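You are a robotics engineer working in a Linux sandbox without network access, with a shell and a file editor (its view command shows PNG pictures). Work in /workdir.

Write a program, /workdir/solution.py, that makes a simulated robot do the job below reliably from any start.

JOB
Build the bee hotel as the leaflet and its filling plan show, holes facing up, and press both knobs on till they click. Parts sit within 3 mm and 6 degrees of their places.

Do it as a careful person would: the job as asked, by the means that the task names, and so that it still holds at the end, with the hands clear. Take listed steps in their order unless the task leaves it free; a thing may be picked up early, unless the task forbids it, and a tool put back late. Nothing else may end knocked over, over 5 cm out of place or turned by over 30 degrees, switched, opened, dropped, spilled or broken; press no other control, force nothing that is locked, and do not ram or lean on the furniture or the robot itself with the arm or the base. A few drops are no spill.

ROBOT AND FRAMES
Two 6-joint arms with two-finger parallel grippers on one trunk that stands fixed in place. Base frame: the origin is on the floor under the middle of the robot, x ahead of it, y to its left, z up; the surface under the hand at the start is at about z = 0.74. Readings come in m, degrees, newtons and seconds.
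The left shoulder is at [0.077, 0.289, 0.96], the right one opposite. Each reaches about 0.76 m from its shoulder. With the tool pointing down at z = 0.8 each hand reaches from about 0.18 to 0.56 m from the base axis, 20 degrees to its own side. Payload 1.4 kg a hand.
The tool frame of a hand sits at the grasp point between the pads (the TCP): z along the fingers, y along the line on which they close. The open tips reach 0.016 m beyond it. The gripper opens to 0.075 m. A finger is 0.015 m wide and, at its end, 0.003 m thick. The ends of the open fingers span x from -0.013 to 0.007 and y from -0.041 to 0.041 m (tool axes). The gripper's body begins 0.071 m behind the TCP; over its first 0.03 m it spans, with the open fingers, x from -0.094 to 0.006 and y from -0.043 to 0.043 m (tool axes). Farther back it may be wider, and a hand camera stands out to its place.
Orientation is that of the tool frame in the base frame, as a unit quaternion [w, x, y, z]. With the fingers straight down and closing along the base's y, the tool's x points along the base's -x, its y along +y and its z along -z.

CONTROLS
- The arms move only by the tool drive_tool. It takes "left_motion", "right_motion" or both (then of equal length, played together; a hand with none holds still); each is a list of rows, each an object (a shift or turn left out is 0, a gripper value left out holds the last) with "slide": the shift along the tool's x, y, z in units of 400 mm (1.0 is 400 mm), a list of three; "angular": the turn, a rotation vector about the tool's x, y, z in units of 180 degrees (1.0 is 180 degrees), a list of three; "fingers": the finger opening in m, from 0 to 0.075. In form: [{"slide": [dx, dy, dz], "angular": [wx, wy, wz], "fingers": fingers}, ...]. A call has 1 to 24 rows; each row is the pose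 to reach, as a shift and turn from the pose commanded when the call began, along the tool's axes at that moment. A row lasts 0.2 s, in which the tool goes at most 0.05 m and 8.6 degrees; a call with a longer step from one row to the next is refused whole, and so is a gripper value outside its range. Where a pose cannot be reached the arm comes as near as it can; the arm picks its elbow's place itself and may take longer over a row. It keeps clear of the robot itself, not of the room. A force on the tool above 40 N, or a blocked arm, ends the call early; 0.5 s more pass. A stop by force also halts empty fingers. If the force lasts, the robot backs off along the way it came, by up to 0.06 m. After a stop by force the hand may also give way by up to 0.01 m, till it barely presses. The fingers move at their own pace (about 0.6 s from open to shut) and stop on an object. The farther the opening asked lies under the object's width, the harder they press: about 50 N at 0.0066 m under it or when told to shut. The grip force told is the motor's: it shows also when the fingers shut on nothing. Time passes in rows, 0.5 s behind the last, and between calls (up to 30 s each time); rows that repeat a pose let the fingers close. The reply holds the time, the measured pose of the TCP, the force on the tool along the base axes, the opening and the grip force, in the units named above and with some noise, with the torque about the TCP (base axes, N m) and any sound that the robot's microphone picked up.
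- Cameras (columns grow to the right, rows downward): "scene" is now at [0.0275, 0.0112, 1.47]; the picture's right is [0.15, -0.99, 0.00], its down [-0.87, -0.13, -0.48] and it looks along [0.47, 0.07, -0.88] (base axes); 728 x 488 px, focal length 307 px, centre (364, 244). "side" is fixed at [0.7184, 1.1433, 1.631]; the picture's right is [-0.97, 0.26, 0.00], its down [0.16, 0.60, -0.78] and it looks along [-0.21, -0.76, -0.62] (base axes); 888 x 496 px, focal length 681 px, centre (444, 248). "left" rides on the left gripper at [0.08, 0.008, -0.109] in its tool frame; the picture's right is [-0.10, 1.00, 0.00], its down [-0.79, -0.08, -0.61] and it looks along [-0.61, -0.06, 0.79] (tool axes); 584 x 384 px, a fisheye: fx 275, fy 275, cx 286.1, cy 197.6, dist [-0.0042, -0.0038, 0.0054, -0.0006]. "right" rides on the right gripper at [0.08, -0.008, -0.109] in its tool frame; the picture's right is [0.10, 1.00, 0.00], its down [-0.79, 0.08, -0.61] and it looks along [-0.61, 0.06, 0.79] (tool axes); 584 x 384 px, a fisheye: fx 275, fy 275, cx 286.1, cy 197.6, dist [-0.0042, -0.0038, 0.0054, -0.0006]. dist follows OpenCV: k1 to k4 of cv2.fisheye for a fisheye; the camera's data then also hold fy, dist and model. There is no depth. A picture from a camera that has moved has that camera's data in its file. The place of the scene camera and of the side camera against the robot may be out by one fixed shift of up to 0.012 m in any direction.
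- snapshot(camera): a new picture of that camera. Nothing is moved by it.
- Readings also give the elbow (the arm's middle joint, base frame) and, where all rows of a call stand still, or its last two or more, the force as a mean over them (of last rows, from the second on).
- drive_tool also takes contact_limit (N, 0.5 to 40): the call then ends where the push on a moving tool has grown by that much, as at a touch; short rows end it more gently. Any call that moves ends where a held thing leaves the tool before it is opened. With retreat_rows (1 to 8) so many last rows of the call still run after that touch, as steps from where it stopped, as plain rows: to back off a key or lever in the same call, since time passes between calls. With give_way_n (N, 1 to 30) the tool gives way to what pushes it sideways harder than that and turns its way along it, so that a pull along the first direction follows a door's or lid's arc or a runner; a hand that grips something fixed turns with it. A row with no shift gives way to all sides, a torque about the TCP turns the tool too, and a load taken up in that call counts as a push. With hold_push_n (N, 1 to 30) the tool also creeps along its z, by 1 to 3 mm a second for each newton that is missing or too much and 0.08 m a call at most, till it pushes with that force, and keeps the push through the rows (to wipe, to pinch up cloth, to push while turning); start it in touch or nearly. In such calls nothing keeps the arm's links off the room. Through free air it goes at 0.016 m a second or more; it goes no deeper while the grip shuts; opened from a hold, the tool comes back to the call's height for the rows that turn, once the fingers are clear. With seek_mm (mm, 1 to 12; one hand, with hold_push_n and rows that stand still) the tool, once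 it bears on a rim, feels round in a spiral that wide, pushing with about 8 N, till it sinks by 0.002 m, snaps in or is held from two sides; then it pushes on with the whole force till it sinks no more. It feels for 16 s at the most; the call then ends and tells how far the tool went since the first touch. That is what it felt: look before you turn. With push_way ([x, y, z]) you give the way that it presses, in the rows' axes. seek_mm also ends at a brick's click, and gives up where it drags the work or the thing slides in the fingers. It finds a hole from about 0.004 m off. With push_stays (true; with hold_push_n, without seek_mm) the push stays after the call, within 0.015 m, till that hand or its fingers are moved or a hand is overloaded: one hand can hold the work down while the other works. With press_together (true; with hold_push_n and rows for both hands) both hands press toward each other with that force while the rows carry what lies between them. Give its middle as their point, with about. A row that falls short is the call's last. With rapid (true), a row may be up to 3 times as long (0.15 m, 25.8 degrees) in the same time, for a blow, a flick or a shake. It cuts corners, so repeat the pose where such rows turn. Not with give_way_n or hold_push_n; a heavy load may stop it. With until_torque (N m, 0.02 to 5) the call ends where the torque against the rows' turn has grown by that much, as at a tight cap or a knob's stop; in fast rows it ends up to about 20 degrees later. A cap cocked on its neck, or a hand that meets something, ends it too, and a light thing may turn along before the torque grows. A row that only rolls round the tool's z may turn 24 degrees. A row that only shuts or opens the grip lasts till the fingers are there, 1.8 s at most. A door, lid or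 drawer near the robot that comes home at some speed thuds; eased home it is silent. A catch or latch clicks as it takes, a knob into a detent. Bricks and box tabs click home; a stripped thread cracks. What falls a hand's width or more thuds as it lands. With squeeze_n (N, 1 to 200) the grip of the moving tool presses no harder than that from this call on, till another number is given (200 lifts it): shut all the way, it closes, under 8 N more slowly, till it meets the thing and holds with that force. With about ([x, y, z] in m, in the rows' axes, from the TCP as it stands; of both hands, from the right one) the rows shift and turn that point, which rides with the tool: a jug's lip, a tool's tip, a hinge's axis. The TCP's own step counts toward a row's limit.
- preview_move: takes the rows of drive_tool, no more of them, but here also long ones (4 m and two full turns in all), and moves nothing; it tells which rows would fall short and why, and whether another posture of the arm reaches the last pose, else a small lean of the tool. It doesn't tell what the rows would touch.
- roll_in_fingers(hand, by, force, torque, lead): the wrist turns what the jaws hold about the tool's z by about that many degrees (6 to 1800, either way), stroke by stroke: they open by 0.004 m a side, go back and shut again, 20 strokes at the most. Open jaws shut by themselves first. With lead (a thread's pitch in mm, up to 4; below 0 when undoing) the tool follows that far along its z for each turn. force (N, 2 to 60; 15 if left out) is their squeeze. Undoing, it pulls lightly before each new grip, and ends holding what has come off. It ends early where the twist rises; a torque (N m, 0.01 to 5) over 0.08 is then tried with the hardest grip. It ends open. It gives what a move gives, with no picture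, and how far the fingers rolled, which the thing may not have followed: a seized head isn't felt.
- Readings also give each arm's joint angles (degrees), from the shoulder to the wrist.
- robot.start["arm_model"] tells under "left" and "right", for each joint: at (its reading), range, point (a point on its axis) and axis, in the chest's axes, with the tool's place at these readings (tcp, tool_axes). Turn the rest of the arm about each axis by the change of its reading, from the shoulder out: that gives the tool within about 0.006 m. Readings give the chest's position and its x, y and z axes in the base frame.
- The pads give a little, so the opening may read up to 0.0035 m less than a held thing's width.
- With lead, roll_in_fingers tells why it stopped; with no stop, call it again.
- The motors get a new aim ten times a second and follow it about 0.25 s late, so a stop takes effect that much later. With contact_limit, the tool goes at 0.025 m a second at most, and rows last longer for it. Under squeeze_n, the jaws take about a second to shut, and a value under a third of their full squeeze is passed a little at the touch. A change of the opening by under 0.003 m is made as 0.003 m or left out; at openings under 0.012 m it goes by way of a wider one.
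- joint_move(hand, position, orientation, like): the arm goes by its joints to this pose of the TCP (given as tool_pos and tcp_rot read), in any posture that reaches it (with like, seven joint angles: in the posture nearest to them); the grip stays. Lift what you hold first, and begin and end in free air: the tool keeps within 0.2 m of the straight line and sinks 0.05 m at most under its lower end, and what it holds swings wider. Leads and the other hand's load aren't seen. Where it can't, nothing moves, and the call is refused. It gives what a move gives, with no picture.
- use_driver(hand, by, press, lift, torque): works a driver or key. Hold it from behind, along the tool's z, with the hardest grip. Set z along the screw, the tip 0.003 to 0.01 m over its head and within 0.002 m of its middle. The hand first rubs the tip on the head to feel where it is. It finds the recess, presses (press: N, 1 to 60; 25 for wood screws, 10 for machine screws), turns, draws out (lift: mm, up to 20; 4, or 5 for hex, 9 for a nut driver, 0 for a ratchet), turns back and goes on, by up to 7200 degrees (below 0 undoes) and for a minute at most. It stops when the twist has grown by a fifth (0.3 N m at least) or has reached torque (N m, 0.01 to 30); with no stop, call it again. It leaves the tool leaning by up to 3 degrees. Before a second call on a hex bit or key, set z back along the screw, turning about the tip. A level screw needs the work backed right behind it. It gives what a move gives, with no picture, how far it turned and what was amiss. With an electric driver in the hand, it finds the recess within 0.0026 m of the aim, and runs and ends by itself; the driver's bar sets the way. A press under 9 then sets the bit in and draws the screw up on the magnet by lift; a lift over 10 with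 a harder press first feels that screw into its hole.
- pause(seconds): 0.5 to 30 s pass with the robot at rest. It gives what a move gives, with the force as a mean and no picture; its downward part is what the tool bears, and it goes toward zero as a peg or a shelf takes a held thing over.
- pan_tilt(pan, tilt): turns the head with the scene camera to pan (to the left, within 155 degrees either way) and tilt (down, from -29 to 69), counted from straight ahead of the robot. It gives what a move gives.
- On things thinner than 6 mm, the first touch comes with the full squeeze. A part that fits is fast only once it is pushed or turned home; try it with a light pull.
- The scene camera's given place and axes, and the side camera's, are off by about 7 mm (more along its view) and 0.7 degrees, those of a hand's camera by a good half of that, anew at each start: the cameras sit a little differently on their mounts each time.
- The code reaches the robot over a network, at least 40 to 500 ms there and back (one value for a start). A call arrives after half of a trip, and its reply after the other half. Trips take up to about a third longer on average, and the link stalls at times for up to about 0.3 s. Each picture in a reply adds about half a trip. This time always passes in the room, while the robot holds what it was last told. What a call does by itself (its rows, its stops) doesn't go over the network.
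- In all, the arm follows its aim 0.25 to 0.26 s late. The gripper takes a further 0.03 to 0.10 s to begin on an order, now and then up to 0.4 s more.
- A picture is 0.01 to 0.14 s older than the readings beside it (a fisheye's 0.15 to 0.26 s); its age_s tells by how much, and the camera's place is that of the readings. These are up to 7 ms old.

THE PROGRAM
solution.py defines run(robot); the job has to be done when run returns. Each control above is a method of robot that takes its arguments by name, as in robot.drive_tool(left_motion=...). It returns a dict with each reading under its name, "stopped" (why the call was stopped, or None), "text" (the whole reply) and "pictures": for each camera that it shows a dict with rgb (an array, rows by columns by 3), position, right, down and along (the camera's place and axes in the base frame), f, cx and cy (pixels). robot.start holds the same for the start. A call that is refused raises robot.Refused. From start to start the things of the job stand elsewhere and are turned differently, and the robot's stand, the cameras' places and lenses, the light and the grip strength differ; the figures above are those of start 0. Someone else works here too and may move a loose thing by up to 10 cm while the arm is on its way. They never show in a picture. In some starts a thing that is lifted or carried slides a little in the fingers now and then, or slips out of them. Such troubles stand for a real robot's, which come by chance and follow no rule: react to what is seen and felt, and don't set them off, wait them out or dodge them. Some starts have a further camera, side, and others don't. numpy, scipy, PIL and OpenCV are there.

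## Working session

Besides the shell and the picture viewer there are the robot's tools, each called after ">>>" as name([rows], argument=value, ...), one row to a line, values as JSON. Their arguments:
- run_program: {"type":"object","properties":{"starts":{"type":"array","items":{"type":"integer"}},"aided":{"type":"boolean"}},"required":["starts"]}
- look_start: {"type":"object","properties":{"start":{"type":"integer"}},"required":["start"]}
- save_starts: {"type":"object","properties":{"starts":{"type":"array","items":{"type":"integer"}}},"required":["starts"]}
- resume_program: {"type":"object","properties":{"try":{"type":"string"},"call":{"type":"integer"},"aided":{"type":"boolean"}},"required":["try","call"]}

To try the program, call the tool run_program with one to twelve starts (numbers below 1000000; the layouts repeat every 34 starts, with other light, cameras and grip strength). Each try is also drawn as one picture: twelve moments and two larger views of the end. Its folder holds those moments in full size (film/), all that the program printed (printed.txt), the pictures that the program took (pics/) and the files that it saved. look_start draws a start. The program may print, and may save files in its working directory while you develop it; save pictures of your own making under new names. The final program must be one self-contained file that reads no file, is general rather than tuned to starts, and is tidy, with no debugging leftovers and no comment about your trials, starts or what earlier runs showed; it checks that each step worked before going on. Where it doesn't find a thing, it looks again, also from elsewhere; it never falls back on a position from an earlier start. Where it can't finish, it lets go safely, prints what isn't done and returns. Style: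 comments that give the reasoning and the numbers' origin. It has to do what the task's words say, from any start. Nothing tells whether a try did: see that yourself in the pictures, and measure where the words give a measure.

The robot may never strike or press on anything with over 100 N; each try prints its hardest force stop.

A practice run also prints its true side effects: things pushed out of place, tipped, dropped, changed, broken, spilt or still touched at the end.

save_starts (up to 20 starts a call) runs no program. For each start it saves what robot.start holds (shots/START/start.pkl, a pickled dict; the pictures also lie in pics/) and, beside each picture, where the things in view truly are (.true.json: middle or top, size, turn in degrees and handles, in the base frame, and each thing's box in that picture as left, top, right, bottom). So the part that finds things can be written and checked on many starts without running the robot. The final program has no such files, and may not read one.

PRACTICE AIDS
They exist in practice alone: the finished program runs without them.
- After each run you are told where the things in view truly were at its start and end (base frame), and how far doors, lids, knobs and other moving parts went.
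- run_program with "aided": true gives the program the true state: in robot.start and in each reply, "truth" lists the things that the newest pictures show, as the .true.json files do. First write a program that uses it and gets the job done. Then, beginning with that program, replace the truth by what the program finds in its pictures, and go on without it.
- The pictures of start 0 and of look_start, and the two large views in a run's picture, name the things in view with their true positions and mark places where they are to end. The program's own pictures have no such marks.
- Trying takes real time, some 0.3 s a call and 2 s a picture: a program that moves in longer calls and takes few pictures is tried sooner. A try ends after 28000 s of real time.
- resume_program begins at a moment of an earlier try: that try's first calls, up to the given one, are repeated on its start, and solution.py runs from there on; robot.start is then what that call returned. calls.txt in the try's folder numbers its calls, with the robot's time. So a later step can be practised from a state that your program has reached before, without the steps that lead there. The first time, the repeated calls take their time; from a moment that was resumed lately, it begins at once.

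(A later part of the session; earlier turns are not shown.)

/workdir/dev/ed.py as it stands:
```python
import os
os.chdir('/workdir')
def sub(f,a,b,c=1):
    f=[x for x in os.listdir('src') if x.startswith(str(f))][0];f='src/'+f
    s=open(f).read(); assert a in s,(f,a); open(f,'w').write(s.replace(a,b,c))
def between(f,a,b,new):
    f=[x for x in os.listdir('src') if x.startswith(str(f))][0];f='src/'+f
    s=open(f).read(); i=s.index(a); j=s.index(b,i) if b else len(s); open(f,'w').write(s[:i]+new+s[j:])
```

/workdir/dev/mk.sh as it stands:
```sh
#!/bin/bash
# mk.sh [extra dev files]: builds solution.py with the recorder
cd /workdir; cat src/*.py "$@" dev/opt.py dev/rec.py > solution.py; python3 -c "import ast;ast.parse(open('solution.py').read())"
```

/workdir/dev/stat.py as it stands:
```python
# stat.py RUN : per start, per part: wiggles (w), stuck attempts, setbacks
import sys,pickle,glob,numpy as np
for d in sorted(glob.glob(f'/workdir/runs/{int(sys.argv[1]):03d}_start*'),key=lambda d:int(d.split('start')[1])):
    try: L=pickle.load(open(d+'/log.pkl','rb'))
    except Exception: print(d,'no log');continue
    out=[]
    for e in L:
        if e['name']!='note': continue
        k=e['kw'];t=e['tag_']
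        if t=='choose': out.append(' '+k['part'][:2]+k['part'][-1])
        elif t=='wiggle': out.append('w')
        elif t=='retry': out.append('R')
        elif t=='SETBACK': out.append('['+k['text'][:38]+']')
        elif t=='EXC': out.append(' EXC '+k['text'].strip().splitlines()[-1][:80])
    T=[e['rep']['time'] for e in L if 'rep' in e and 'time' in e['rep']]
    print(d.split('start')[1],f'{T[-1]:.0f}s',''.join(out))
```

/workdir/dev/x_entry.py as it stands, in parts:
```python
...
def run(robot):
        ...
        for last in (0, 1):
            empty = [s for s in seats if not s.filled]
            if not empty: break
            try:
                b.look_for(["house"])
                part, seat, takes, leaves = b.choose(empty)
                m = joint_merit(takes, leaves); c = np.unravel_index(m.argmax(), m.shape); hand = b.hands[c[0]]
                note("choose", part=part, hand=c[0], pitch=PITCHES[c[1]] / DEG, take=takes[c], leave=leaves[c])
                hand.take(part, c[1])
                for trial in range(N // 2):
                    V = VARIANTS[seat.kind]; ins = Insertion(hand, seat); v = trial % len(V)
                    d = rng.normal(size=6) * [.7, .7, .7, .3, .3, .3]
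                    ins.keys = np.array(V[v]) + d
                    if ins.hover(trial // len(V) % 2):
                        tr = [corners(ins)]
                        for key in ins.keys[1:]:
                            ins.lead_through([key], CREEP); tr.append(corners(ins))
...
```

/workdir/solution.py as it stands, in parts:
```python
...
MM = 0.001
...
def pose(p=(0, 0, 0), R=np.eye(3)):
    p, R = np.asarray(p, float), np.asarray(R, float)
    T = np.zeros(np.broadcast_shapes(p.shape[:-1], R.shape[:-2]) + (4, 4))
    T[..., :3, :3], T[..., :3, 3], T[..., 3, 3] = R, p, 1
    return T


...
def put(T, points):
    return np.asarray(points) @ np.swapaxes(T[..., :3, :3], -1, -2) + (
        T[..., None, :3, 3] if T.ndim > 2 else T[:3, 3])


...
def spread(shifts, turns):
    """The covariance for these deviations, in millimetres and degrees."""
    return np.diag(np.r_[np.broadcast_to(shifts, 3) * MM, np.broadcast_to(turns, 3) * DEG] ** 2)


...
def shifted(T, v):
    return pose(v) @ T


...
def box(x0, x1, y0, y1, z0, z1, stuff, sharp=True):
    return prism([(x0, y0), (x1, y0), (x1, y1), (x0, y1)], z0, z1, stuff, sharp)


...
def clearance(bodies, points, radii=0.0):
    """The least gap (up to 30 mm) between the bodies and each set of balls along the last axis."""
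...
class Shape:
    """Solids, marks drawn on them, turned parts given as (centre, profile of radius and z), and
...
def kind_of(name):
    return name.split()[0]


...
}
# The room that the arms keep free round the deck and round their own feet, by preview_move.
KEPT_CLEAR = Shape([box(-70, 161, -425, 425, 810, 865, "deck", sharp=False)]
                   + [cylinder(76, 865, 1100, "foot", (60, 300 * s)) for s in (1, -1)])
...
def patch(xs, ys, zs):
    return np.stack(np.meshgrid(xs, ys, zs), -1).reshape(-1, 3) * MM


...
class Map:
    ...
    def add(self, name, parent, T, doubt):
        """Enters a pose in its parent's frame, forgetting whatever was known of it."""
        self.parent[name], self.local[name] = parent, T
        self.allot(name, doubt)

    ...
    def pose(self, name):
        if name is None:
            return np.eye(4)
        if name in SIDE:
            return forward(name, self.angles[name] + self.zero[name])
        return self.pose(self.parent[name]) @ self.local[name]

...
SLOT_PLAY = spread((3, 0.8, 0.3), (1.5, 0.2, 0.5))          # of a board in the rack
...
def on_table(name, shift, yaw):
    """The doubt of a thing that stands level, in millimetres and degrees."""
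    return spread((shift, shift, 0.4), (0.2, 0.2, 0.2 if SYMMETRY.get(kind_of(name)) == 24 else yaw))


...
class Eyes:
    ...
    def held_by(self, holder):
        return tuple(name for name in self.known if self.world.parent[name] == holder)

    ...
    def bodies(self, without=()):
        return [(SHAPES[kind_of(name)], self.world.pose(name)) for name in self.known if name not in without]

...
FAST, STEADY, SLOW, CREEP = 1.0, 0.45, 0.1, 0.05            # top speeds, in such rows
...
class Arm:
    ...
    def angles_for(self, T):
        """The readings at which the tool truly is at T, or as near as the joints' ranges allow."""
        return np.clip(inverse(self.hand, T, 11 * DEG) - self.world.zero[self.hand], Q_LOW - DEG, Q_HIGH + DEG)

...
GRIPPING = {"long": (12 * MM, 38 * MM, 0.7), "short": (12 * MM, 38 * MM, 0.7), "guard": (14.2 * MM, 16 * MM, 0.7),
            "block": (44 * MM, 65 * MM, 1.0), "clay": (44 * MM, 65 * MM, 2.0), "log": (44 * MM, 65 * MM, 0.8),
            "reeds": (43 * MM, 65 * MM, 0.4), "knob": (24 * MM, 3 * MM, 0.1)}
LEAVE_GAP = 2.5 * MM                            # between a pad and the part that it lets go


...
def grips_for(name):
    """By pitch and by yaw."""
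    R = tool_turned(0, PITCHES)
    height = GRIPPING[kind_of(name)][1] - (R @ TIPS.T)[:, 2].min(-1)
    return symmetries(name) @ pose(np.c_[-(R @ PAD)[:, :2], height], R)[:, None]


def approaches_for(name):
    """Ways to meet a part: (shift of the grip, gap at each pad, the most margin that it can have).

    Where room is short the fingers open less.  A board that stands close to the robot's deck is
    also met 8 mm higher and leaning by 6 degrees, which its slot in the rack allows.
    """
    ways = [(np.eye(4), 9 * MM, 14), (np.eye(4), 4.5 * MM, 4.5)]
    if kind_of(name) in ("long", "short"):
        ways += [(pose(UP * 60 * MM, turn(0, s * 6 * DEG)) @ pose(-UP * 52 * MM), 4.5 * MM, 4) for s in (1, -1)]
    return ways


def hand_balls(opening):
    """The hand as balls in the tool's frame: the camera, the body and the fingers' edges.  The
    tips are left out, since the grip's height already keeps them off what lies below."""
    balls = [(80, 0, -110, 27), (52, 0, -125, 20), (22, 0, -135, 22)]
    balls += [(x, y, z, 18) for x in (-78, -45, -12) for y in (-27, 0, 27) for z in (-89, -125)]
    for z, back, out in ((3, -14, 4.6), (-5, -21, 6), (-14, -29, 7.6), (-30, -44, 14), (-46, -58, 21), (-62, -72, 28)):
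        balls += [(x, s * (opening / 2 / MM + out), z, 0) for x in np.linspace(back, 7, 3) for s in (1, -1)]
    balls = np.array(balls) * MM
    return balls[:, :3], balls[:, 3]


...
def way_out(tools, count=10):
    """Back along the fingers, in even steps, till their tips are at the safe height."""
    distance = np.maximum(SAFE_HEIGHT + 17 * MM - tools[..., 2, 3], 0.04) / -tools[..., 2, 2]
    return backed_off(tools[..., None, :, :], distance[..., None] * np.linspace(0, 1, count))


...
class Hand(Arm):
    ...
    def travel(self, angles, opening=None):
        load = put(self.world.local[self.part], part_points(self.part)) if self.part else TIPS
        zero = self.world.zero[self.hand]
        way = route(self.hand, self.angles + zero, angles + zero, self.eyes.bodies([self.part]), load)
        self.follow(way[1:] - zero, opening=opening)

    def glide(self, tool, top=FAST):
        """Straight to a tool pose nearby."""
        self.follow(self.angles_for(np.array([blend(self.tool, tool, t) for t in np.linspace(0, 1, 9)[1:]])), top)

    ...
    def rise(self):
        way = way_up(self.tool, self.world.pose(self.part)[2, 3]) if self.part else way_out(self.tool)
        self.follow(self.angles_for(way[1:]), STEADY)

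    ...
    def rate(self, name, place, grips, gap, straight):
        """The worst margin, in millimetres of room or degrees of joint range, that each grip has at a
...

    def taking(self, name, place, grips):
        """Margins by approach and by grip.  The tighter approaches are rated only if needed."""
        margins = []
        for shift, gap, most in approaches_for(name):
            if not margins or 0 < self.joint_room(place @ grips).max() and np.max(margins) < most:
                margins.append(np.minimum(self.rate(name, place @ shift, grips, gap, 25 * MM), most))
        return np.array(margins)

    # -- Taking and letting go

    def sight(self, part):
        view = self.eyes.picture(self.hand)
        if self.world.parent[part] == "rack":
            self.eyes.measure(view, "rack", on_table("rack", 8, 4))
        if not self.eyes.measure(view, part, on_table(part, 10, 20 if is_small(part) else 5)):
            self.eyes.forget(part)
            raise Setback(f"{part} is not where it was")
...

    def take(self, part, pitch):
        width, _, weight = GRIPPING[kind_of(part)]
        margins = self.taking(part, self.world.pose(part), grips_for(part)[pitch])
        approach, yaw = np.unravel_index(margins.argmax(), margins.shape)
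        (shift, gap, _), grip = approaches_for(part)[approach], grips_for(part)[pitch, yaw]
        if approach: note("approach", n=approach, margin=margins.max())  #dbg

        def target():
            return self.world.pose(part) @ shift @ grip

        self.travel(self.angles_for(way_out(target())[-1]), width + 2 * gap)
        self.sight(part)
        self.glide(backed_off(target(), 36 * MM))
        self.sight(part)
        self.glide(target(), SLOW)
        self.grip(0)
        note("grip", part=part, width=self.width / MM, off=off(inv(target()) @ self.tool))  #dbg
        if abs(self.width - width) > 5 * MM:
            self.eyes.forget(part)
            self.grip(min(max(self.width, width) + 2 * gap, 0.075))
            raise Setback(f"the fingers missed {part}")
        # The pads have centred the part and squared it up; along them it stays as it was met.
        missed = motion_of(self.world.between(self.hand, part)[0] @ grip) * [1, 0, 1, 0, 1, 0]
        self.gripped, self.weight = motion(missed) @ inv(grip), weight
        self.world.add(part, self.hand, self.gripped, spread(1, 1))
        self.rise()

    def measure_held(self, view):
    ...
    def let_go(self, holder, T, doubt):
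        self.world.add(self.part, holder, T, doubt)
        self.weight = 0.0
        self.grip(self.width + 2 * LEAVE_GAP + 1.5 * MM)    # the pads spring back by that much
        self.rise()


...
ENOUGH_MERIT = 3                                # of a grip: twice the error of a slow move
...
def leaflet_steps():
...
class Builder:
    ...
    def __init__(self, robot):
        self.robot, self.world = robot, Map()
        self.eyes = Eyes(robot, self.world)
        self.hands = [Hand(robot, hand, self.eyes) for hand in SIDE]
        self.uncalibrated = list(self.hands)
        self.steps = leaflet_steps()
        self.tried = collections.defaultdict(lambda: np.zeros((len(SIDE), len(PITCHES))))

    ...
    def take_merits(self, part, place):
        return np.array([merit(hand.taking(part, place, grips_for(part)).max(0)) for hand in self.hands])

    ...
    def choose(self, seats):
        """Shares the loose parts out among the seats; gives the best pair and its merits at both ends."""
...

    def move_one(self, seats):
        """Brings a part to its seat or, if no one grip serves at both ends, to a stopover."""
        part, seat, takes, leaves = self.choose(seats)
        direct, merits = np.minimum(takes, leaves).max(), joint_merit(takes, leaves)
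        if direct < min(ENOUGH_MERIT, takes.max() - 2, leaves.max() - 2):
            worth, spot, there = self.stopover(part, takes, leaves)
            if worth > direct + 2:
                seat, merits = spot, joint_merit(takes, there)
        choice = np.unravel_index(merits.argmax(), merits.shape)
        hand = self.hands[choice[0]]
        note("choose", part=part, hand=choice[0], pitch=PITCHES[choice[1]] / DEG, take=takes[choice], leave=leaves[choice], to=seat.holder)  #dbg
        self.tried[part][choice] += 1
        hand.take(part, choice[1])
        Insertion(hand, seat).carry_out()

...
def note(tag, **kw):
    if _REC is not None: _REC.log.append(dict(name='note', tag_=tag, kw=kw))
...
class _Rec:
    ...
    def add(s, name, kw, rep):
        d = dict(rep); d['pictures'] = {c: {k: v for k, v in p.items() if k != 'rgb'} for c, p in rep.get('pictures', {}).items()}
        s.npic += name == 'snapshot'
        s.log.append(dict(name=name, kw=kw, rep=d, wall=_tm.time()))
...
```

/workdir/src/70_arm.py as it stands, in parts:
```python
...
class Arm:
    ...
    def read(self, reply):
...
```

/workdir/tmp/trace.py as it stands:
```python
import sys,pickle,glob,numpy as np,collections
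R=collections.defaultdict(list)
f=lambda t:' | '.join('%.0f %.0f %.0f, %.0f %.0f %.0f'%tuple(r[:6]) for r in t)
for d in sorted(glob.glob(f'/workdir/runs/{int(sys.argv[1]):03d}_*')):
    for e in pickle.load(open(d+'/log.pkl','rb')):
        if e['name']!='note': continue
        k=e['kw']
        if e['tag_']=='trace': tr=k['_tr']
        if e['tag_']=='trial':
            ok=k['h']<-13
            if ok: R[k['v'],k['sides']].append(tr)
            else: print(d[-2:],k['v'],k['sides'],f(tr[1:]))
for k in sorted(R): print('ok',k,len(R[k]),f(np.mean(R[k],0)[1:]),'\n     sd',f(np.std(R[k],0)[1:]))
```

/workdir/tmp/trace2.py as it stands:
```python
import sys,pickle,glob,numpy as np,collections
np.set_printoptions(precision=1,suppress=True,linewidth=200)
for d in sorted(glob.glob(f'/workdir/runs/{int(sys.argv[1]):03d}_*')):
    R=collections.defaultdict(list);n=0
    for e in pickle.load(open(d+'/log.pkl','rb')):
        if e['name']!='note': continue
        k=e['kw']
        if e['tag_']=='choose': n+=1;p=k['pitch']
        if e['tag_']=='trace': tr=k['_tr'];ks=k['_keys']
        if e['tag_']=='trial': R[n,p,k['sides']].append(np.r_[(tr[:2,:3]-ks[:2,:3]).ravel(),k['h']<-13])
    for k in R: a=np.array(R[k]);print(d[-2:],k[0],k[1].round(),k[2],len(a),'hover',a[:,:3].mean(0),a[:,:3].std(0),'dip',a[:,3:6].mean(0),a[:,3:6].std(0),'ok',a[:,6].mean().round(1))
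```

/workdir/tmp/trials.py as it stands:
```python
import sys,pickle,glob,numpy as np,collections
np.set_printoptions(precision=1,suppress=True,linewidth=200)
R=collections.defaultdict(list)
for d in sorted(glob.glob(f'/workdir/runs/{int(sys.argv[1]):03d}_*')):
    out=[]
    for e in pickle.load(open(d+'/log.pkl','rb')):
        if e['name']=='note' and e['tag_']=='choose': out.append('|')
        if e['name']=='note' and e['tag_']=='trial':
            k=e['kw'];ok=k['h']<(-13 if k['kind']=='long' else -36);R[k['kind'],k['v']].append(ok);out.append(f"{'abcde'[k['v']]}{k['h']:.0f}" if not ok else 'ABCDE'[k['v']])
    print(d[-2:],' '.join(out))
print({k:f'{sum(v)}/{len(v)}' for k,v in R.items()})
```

```bash
cd /workdir; python3 tmp/trials.py 18; python3 tmp/trace.py 18 | grep -v ' sd '; python3 tmp/trace2.py 18 | cut -d' ' -f1-5,10- | head -0; python3 dev/stat.py 18
```

```text
46 | A B C A B C A B c-6 A B C | A B C a-5 B C A B c-6 A B C
50 | A B C A B c-5 A B C a-6 B c-6 | A B C A B C A B C A B C
54 | A B C A B C A B C A B C | A B C A B C A b-6 c-6 A B c-7
59 | A B C A B C a-5 B C A B c-7 | A B c-7 A B C A B C a-4 B C
77 | A B C A B C A B C A B C | A B C A B C A B C A B C
{('long', 0): '36/40', ('long', 1): '39/40', ('long', 2): '32/40'}
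46 2 (1, 1) 0 -3 -1, 1 -3 11 | 3 -0 -1, 4 -1 10 | 7 1 -2, 7 -1 11 | 9 -2 -1, 9 -5 -3 | 10 -1 -2, 10 1 -6 | 10 -1 -2, 10 -1 -7 | 10 -2 -2, 10 -3 -10
46 0 (-1, 1) -3 -3 -5, -2 -4 8 | -4 2 -7, -4 1 7 | -4 2 -8, -3 0 9 | -2 2 -6, -2 -1 -2 | -4 -0 -6, -4 1 -2 | -4 -0 -6, -3 -0 -3 | -5 -1 -7, -5 -1 -3
46 2 (1, 1) 0 -3 -2, 1 -5 11 | 1 -3 -1, 1 -3 11 | 2 -2 -2, 2 -3 11 | 9 -3 -1, 9 -6 -3 | 9 -3 -2, 9 -1 -5 | 9 -3 -2, 9 -2 -7 | 8 -4 -2, 8 -4 -10
50 2 (1, 1) -2 -3 -1, -1 -4 13 | 1 1 -2, 2 -0 11 | 5 2 -3, 6 -1 12 | 9 0 -2, 9 -4 -2 | 8 1 -3, 8 2 -4 | 8 1 -3, 8 0 -5 | 8 -1 -2, 8 -2 -7
50 0 (1, 1) -1 -3 -0, -1 -3 13 | 2 2 -2, 2 2 11 | 5 4 -3, 6 1 11 | 9 0 -2, 9 -2 -3 | 10 2 -2, 10 3 -5 | 9 1 -3, 9 2 -5 | 7 -1 -3, 7 -1 -8
50 2 (1, 1) -1 -4 -2, -1 -5 11 | 2 -1 -2, 2 -2 10 | 4 0 -4, 5 -3 10 | 9 -1 -2, 9 -6 -3 | 8 -0 -3, 8 1 -6 | 8 -1 -3, 8 -1 -6 | 7 -1 -3, 7 -3 -9
54 1 (-1, 1) -3 -3 -3, -3 -4 10 | -2 1 -2, -1 -1 11 | 3 2 -2, 3 -2 11 | 5 2 -2, 5 -3 -3 | 3 -1 -2, 3 0 -3 | 3 -1 -3, 3 -2 -3 | 2 -2 -5, 2 -3 -7
54 2 (-1, 1) -4 -3 -4, -3 -3 11 | -2 0 -4, -1 -0 12 | 4 1 -4, 5 -3 12 | 5 -0 -4, 5 -3 -2 | 5 -0 -4, 5 2 -3 | 5 -0 -4, 5 -1 -3 | 1 -2 -7, 1 -4 -6
54 2 (1, 1) -1 -5 -2, -0 -5 11 | -1 -1 -4, -0 -1 9 | 0 -0 -7, 1 -2 9 | 1 -1 -7, 1 -2 -5 | 1 -1 -8, 1 2 -6 | -1 -1 -8, -1 1 -5 | -0 -2 -7, -0 -1 -7
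59 0 (1, 1) -1 -3 -1, -0 -3 13 | 2 1 -2, 2 1 11 | 5 2 -3, 5 0 12 | 8 -0 -2, 8 -3 -2 | 8 0 -2, 8 3 -4 | 8 -1 -3, 8 0 -4 | 8 -1 -3, 8 -2 -7
59 2 (-1, 1) -4 -5 -5, -3 -6 9 | -5 1 -9, -4 0 6 | -4 1 -10, -3 -1 8 | -3 1 -8, -3 -3 -2 | -3 -2 -7, -3 -2 -2 | -4 -3 -6, -4 -3 -2 | -3 -3 -8, -3 -4 -5
59 2 (-1, 1) -3 -4 -2, -3 -6 12 | -1 -1 -4, -1 -3 11 | 2 0 -3, 3 -4 12 | 7 1 -3, 7 -5 -2 | 8 0 -3, 8 0 -6 | 8 0 -3, 8 -1 -7 | 8 -0 -4, 8 -2 -9
59 0 (-1, 1) -4 -3 -4, -3 -6 10 | -4 2 -8, -3 -1 7 | -4 1 -8, -3 -2 9 | -3 1 -7, -3 -3 -2 | -4 -2 -6, -3 -2 -2 | -3 -2 -5, -3 -3 -2 | -5 -2 -6, -5 -3 -3
ok (0, (-1, 1)) 16 -2 -3 -4, -2 -4 9 | -1 -1 -5, -1 -2 9 | 1 -1 -6, 1 -4 9 | 1 -2 -7, 1 -4 -4 | 0 -2 -7, 0 -1 -5 | 1 -1 -10, 1 -0 -9 | 1 1 -21, 1 1 -22 
ok (0, (1, 1)) 20 -2 -3 -4, -1 -3 10 | -0 -1 -5, 0 -1 8 | 1 -1 -6, 1 -2 8 | 1 -1 -7, 1 -3 -4 | 1 -2 -7, 1 -0 -5 | 1 -0 -10, 1 -0 -9 | -1 1 -21, -1 1 -21 
ok (1, (-1, 1)) 22 -3 -3 -4, -2 -3 9 | -2 -1 -5, -1 -2 10 | 1 -1 -5, 1 -4 11 | 1 -1 -6, 1 -4 -3 | 1 -1 -6, 1 -0 -4 | 1 -1 -10, 1 0 -8 | 1 1 -21, 1 1 -21 
ok (1, (1, 1)) 17 -3 -3 -4, -2 -3 10 | -1 -1 -4, -0 -1 8 | 1 -0 -5, 2 -2 9 | 2 -1 -6, 2 -3 -5 | 1 -1 -7, 1 -0 -6 | 1 0 -10, 1 0 -9 | -1 1 -21, -1 1 -21 
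ok (2, (-1, 1)) 11 -2 -3 -3, -2 -3 10 | -2 -1 -4, -1 -1 10 | 1 -1 -4, 2 -3 11 | 1 -1 -5, 1 -3 -3 | 1 -2 -6, 1 0 -4 | 1 -1 -9, 1 -0 -8 | 1 1 -20, 1 1 -20 
ok (2, (1, 1)) 21 -3 -3 -4, -2 -3 10 | -1 -1 -4, -0 -1 9 | 1 -1 -5, 1 -2 10 | 1 -2 -6, 1 -4 -4 | 1 -2 -7, 1 0 -5 | 1 -1 -9, 1 -0 -8 | -1 1 -21, -1 1 -21 
46 1741s  lo2 lo1
50 1840s  lo2 lo1
54 1962s  lo2 lo1wwR
59 1570s  lo2wwRww lo1
77 1411s  lo2 lo1
```

```bash
cd /workdir && cat > tmp/e.py <<'EOF'
exec(open('/workdir/dev/ed.py').read())
between(86,'    "long": ((86, 6)','    # One end slides','''    "long": ((86, 6), [(-3.8, -3.3, 5, 4.5, 22, 0), (-3.8, -3.3, -3.5, 4.5, 22, 0), (2, -1.5, -4.5, 4.5, 22, 0),
                       (3, 7, -7, 4.5, 22, 0.8), (7, 7, -8, 4.5, 22, 1.6), (7, 6, -8, -0.3, 22, 1.6),
                       (7, 7, -9, -0.6, 22, -0.7), (4, 5, -13, 0, 10, -0.2), (0, 0, -20, 0, 0, 0)]),
''')
EOF
python3 tmp/e.py
python3 dev/show.py 15 81 0 400 fit,at,hover,trial,wiggle | cut -c1-330 | head -30; cat tmp/t.py; cat tmp/rack.py | head -30; python3 - <<'EOF'
import pickle,glob
L=pickle.load(open(glob.glob('/workdir/runs/015_start81')[0]+'/log.pkl','rb'))
for e in L:
    if e['name']=='note' and e['tag_']=='SHORT': print(e['kw']['_text'][:900]);break
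EOF
```

```text
19 choose long 2 hand=1 pitch=5.0 take=13.7 leave=13.7
26 grip long 2 width=11.0 [-0.8 1.0 -0.1 -0.2 -0.1 0.0]
135 placed long 2 [0.3 0.1 -0.3 -0.1 0.1 -0.1]
138 choose long 1 hand=1 pitch=5.0 take=3.7 leave=7.6
138 approach n=3 margin=4.0
144 SHORT out of reach
145 SETBACK the right arm's move was cut short (out of reach)
exec(open('/workdir/dev/replay.py').read().split("if __name__")[0])
def off(T): return 0
# offline: the planner and the rack search on a logged state
def builder_at(n,s,pic):
    L=logof(n,s);st=[e['kw'] for e in L if e['name']=='note' and e['tag_']=='state' and e['kw']['_pic']==pic][0]
    R=Replay(n,s);b=Builder(R);b.world.__dict__.update(st['_w']);b.world.cov=b.world.cov.astype(float);b.eyes.known=list(st['_known']);x=snaps(n,s)[pic-1]
    R.snapshot=lambda camera:{'pictures':{camera:x[2]}}
    return b
if __name__=='__main__':
    print([x for x in enumerate([c for _,c,*_ in snaps(13,48)],1) if x[1]=='scene'][:8])
    b=builder_at(13,48,9);print('long 2' in b.eyes.known);b.eyes.forget('long 2');b.eyes.forget('short 1');t=time.time();b.eyes.survey('scene');print(time.time()-t,b.eyes.held_by('rack'))
    for s,pic in ((54,4),(47,4)):
        b=builder_at(13,s,pic);t=time.time();part,seat,takes,leaves=b.choose(b.steps['long dividers']);print(part,time.time()-t,takes.round(0),leaves.round(0),sep='\n')
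        for p in ('long 1','long 2'): print(p,b.take_merits(p,b.world.pose(p)).round(0).tolist())
        t=time.time();w,spot,there=b.stopover(part,takes,leaves);print(w,spot.pose[:3,3],time.time()-t)
    b=builder_at(13,54,max(i for i,c in enumerate([c for _,c,*_ in snaps(13,54)],1) if c=='scene' and i<30));print(b.eyes.held_by('rack'));v=b.eyes.picture('scene')
    for T in IN_RACK.values():
        for n in ('long 1','short 1'):
            old=b.world.parent[n],b.world.local[n];b.world.add(n,'rack',T,4*SLOT_PLAY);print(n,T[1,3],round(b.eyes.fit(v,n,0).match,2),end='; ');b.world.add(n,*old,spread(1,1))
exec(open('/workdir/dev/lib.py').read())
def world_of(k):
    w=Map();w.__dict__.update({a:b for a,b in k['_w'].items()});return w
V=[]
for s in (49,51,53,54,55,56,57):
    L=logof(13,s);S=None;st=None;cand=[]
    for e in L:
        if e['name']!='note': continue
        k=e['kw']
        if e['tag_']=='state': st=k
        if e['tag_']=='fit' and k['name']=='rack' and k['_cam']!='scene camera' and k['match']>.55: cand.append((st,k))
    S=snaps(13,s)
    for st,k in cand[-3:]:
        w=world_of(st);x=S[k['pic']-1];v=View(x[2]);T=k['_pose']
        scr=[(gripper_shape(round(st['_width'][x[1]],3))[0],inv(MOUNT[x[1]]),4*MM)]+[(SHAPES[kind_of(n)],T@w.local[n],2*MM) for n in st['_known'] if w.parent[n]=='rack']
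        V.append([[(v,0,scr)],T.copy(),T,spread((2,2,1),.5)])
print(len(V))
def rack(P,arg):
    ends=np.r_[-P['e'],(np.array([-3,-1,1,3])[:,None]*P['p']/2+[-P['w'],P['w']]).ravel(),P['e']]
    return Shape([box(-P['bx'],P['bx'],-P['by'],P['by'],0,P['bh'],'rack')]+[box(s*P['x0'],s*P['x1'],a,b,P['bh'],P['h'],'rack') for s in(1,-1) for a,b in ends.reshape(-1,2)])
for P in (dict(bx=60,by=85.5,bh=6,x0=42,x1=56,h=23,e=84.5,p=43,w=7.4),dict(bx=64,by=85.5,bh=6,x0=42,x1=56,h=23,e=84.5,p=43,w=7.4)):
    W=[[v[0],v[1].copy(),v[2],v[3]] for v in V]
    P=bundle(rack,P,W,list(P),plan=(3,3,2,2,1.5,1,1,1),prior=4)
S=rack(P,0);fs=[(v[0][0][0],Fit(v[0][0][0],S,v[1],v[3],v[0][0][2])) for v in W];print([round(f.match,2) for _,f in fs])
mont([over(v,[f],crop=700) for v,f in fs[2::6]][:4],2,'tmp/a.png')
time: 542.5
left_tool_pos: [0.0166, 0.5267, 1.0615]
left_tcp_rot: [-0.084, 0.759, -0.636, -0.107]
left_wrist_force: [0.2, 0.1, 0.4]
left_torque: [-0.01, 0.0, 0.0]
left_width: 0.0749
left_grip_force: 0.1
left_joint angles: [-100.5, -10.6, 0.0, 94.6, 80.4, 90.3, -0.5]
left_elbow: [0.0651, 0.2719, 1.2199]
right_tool_pos: [0.1914, -0.2064, 0.8184]
right_tcp_rot: [-0.006, -0.646, 0.759, 0.084]
right_wrist_force: [1.4, -1.7, 2.2]
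right_torque: [-0.07, 0.03, 0.05]
right_width: 0.0213
right_grip_force: 0.0
right_joint angles: [36.3, -3.1, 0.0, 147.1, 37.4, 80.4, -44.5]
right_elbow: [0.065, -0.2973, 1.2242]
right hand out of reach, approached as far as the arm can: row 17 (row 17: the arm would meet the robot's body; short by 0.004 m and 0.0 degrees)
right joints allow a turn about the tool's z of: [40.0, -10.0]
chest position: [-0.0001, -0.0001, 0.9598]
chest axes: [[1.0, 0.0, 0.0], [0.0, 1.0, 0
```

View /workdir/runs/015_start81/film.png

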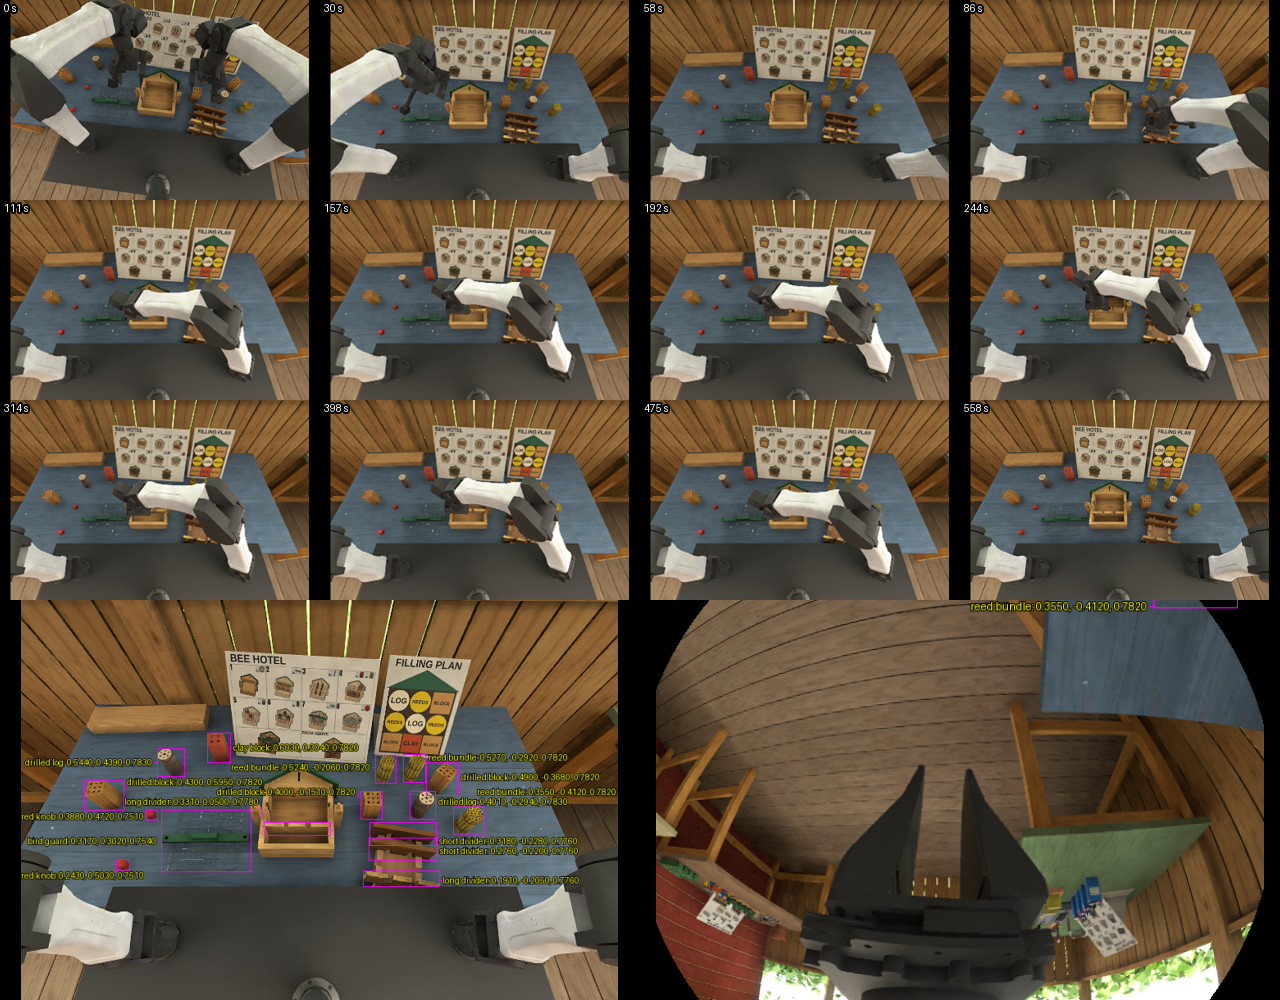

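```bash
cd /workdir && cat > tmp/e.py <<'EOF'
exec(open('/workdir/dev/ed.py').read())
between(80,'def approaches_for','def hand_balls','')
sub(80,'''LEAVE_GAP = 2.5 * MM                            # between a pad and the part that it lets go
''','''# Between a pad and the part: as the fingers come down on it (less where room is short), and leave it.
WIDE_GAP, NARROW_GAP, LEAVE_GAP = 9 * MM, 4.5 * MM, 2.5 * MM
''')
between(82,'    def taking(','    # -- Taking','''    def taking(self, name, place, grips):
        """Margins with the wide gap and, if need be, with the narrow one, which is then a margin itself."""
        margins = [self.rate(name, place, grips, WIDE_GAP, 25 * MM)]
        if margins[0].max() < NARROW_GAP / MM:
            margins.append(np.minimum(self.rate(name, place, grips, NARROW_GAP, 25 * MM), NARROW_GAP / MM))
        return np.array(margins)

''')
between(82,'    def take(self','        self.travel(self.angles_for(way_out(target','''    def grasp(self, part, pitch):
        width, _, weight = GRIPPING[kind_of(part)]
        margins = self.taking(part, self.world.pose(part), grips_for(part)[pitch])
        narrow, yaw = np.unravel_index(margins.argmax(), margins.shape)
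        gap, grip = NARROW_GAP if narrow else WIDE_GAP, grips_for(part)[pitch, yaw]
        if narrow: note("approach", n=narrow, margin=margins.max())  #dbg

        def target():
            return self.world.pose(part) @ grip

''')
sub(82,'''        self.world.add(part, self.hand, self.gripped, spread(1, 1))
        self.rise()
''','''        self.world.add(part, self.hand, self.gripped, spread(1, 1))
''')
sub(50,'''# The room that the arms keep free round the deck and round their own feet, by preview_move.
KEPT_CLEAR = Shape([box(-70, 161,''','''# The room that the arms keep free round the deck and round their own feet, by preview_move, and
# 3 mm more, since the commands run that far ahead of the hand.
KEPT_CLEAR = Shape([box(-70, 164,''')
sub(90,'''        part, seat, takes, leaves = self.choose(seats)
''','''        part, seat, takes, leaves = self.choose(seats)
        if takes.max() < ENOUGH_MERIT and self.world.parent[part] == "rack" and not self.rack_drawn:
            return self.draw_rack()
''')
sub(90,'''        hand.take(part, choice[1])
''','''        hand.grasp(part, choice[1])
        hand.rise()
''')
sub(90,'''    def move_one(self''','''    def draw_rack(self):
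        """A board may stand too near the robot's deck for the fingers.  The rack is then drawn out by
        another board, once and by 30 mm at most: things may end 50 mm from where they stood."""
        merits = {board: self.take_merits(board, self.world.pose(board)) for board in self.eyes.held_by("rack")}
        board = max(merits, key=lambda board: merits[board].max())
        side, pitch = np.unravel_index(merits[board].argmax(), merits[board].shape)
        hand, slot, rack = self.hands[side], self.world.local[board], self.world.pose("rack")
        pulls = np.arange(30, 0, -4)[:, None] * MM * rack[:3, 1] * np.sign(rack[0, 1])
        bulk = put(pose(pulls) @ rack, patch(np.linspace(-86, 86, 13), np.linspace(-85, 85, 13), [10]))
        pull = pulls[np.argmax(np.minimum(clearance(self.eyes.bodies(["robot", "rack", *merits]), bulk), 3 * MM))]
        note("draw", part=board, pull=pull / MM)  #dbg
        hand.grasp(board, pitch)
        self.rack_drawn = True
        hand.glide(shifted(hand.tool, pull), SLOW)
        drawn = self.world.pose(board)[:3, 3] - put(self.world.pose("rack"), slot[:3, 3])
        self.world.add("rack", None, shifted(self.world.pose("rack"), drawn * [1, 1, 0]), on_table("rack", 4, 2))
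        hand.glide(hand.tool, SLOW)                         # takes the strain off before the fingers open
        hand.let_go("rack", slot, SLOT_PLAY)

    def move_one(self''')
sub(90,'''        self.steps = leaflet_steps()
''','''        self.steps, self.rack_drawn = leaflet_steps(), False
''')
EOF
python3 tmp/e.py; sed -i 's/hand.take(part, c\[1\])/hand.grasp(part, c[1]); hand.rise()/' dev/x_entry.py; dev/mk.sh; python3 -m pyflakes solution.py 2>/dev/null | head; cat dev/stat.py
```

```text
# stat.py RUN : per start, per part: wiggles (w), stuck attempts, setbacks
import sys,pickle,glob,numpy as np
for d in sorted(glob.glob(f'/workdir/runs/{int(sys.argv[1]):03d}_start*'),key=lambda d:int(d.split('start')[1])):
    try: L=pickle.load(open(d+'/log.pkl','rb'))
    except Exception: print(d,'no log');continue
    out=[]
    for e in L:
        if e['name']!='note': continue
        k=e['kw'];t=e['tag_']
        if t=='choose': out.append(' '+k['part'][:2]+k['part'][-1])
        elif t=='wiggle': out.append('w')
        elif t=='retry': out.append('R')
        elif t=='SETBACK': out.append('['+k['text'][:38]+']')
        elif t=='EXC': out.append(' EXC '+k['text'].strip().splitlines()[-1][:80])
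    T=[e['rep']['time'] for e in L if 'rep' in e and 'time' in e['rep']]
    print(d.split('start')[1],f'{T[-1]:.0f}s',''.join(out))
```

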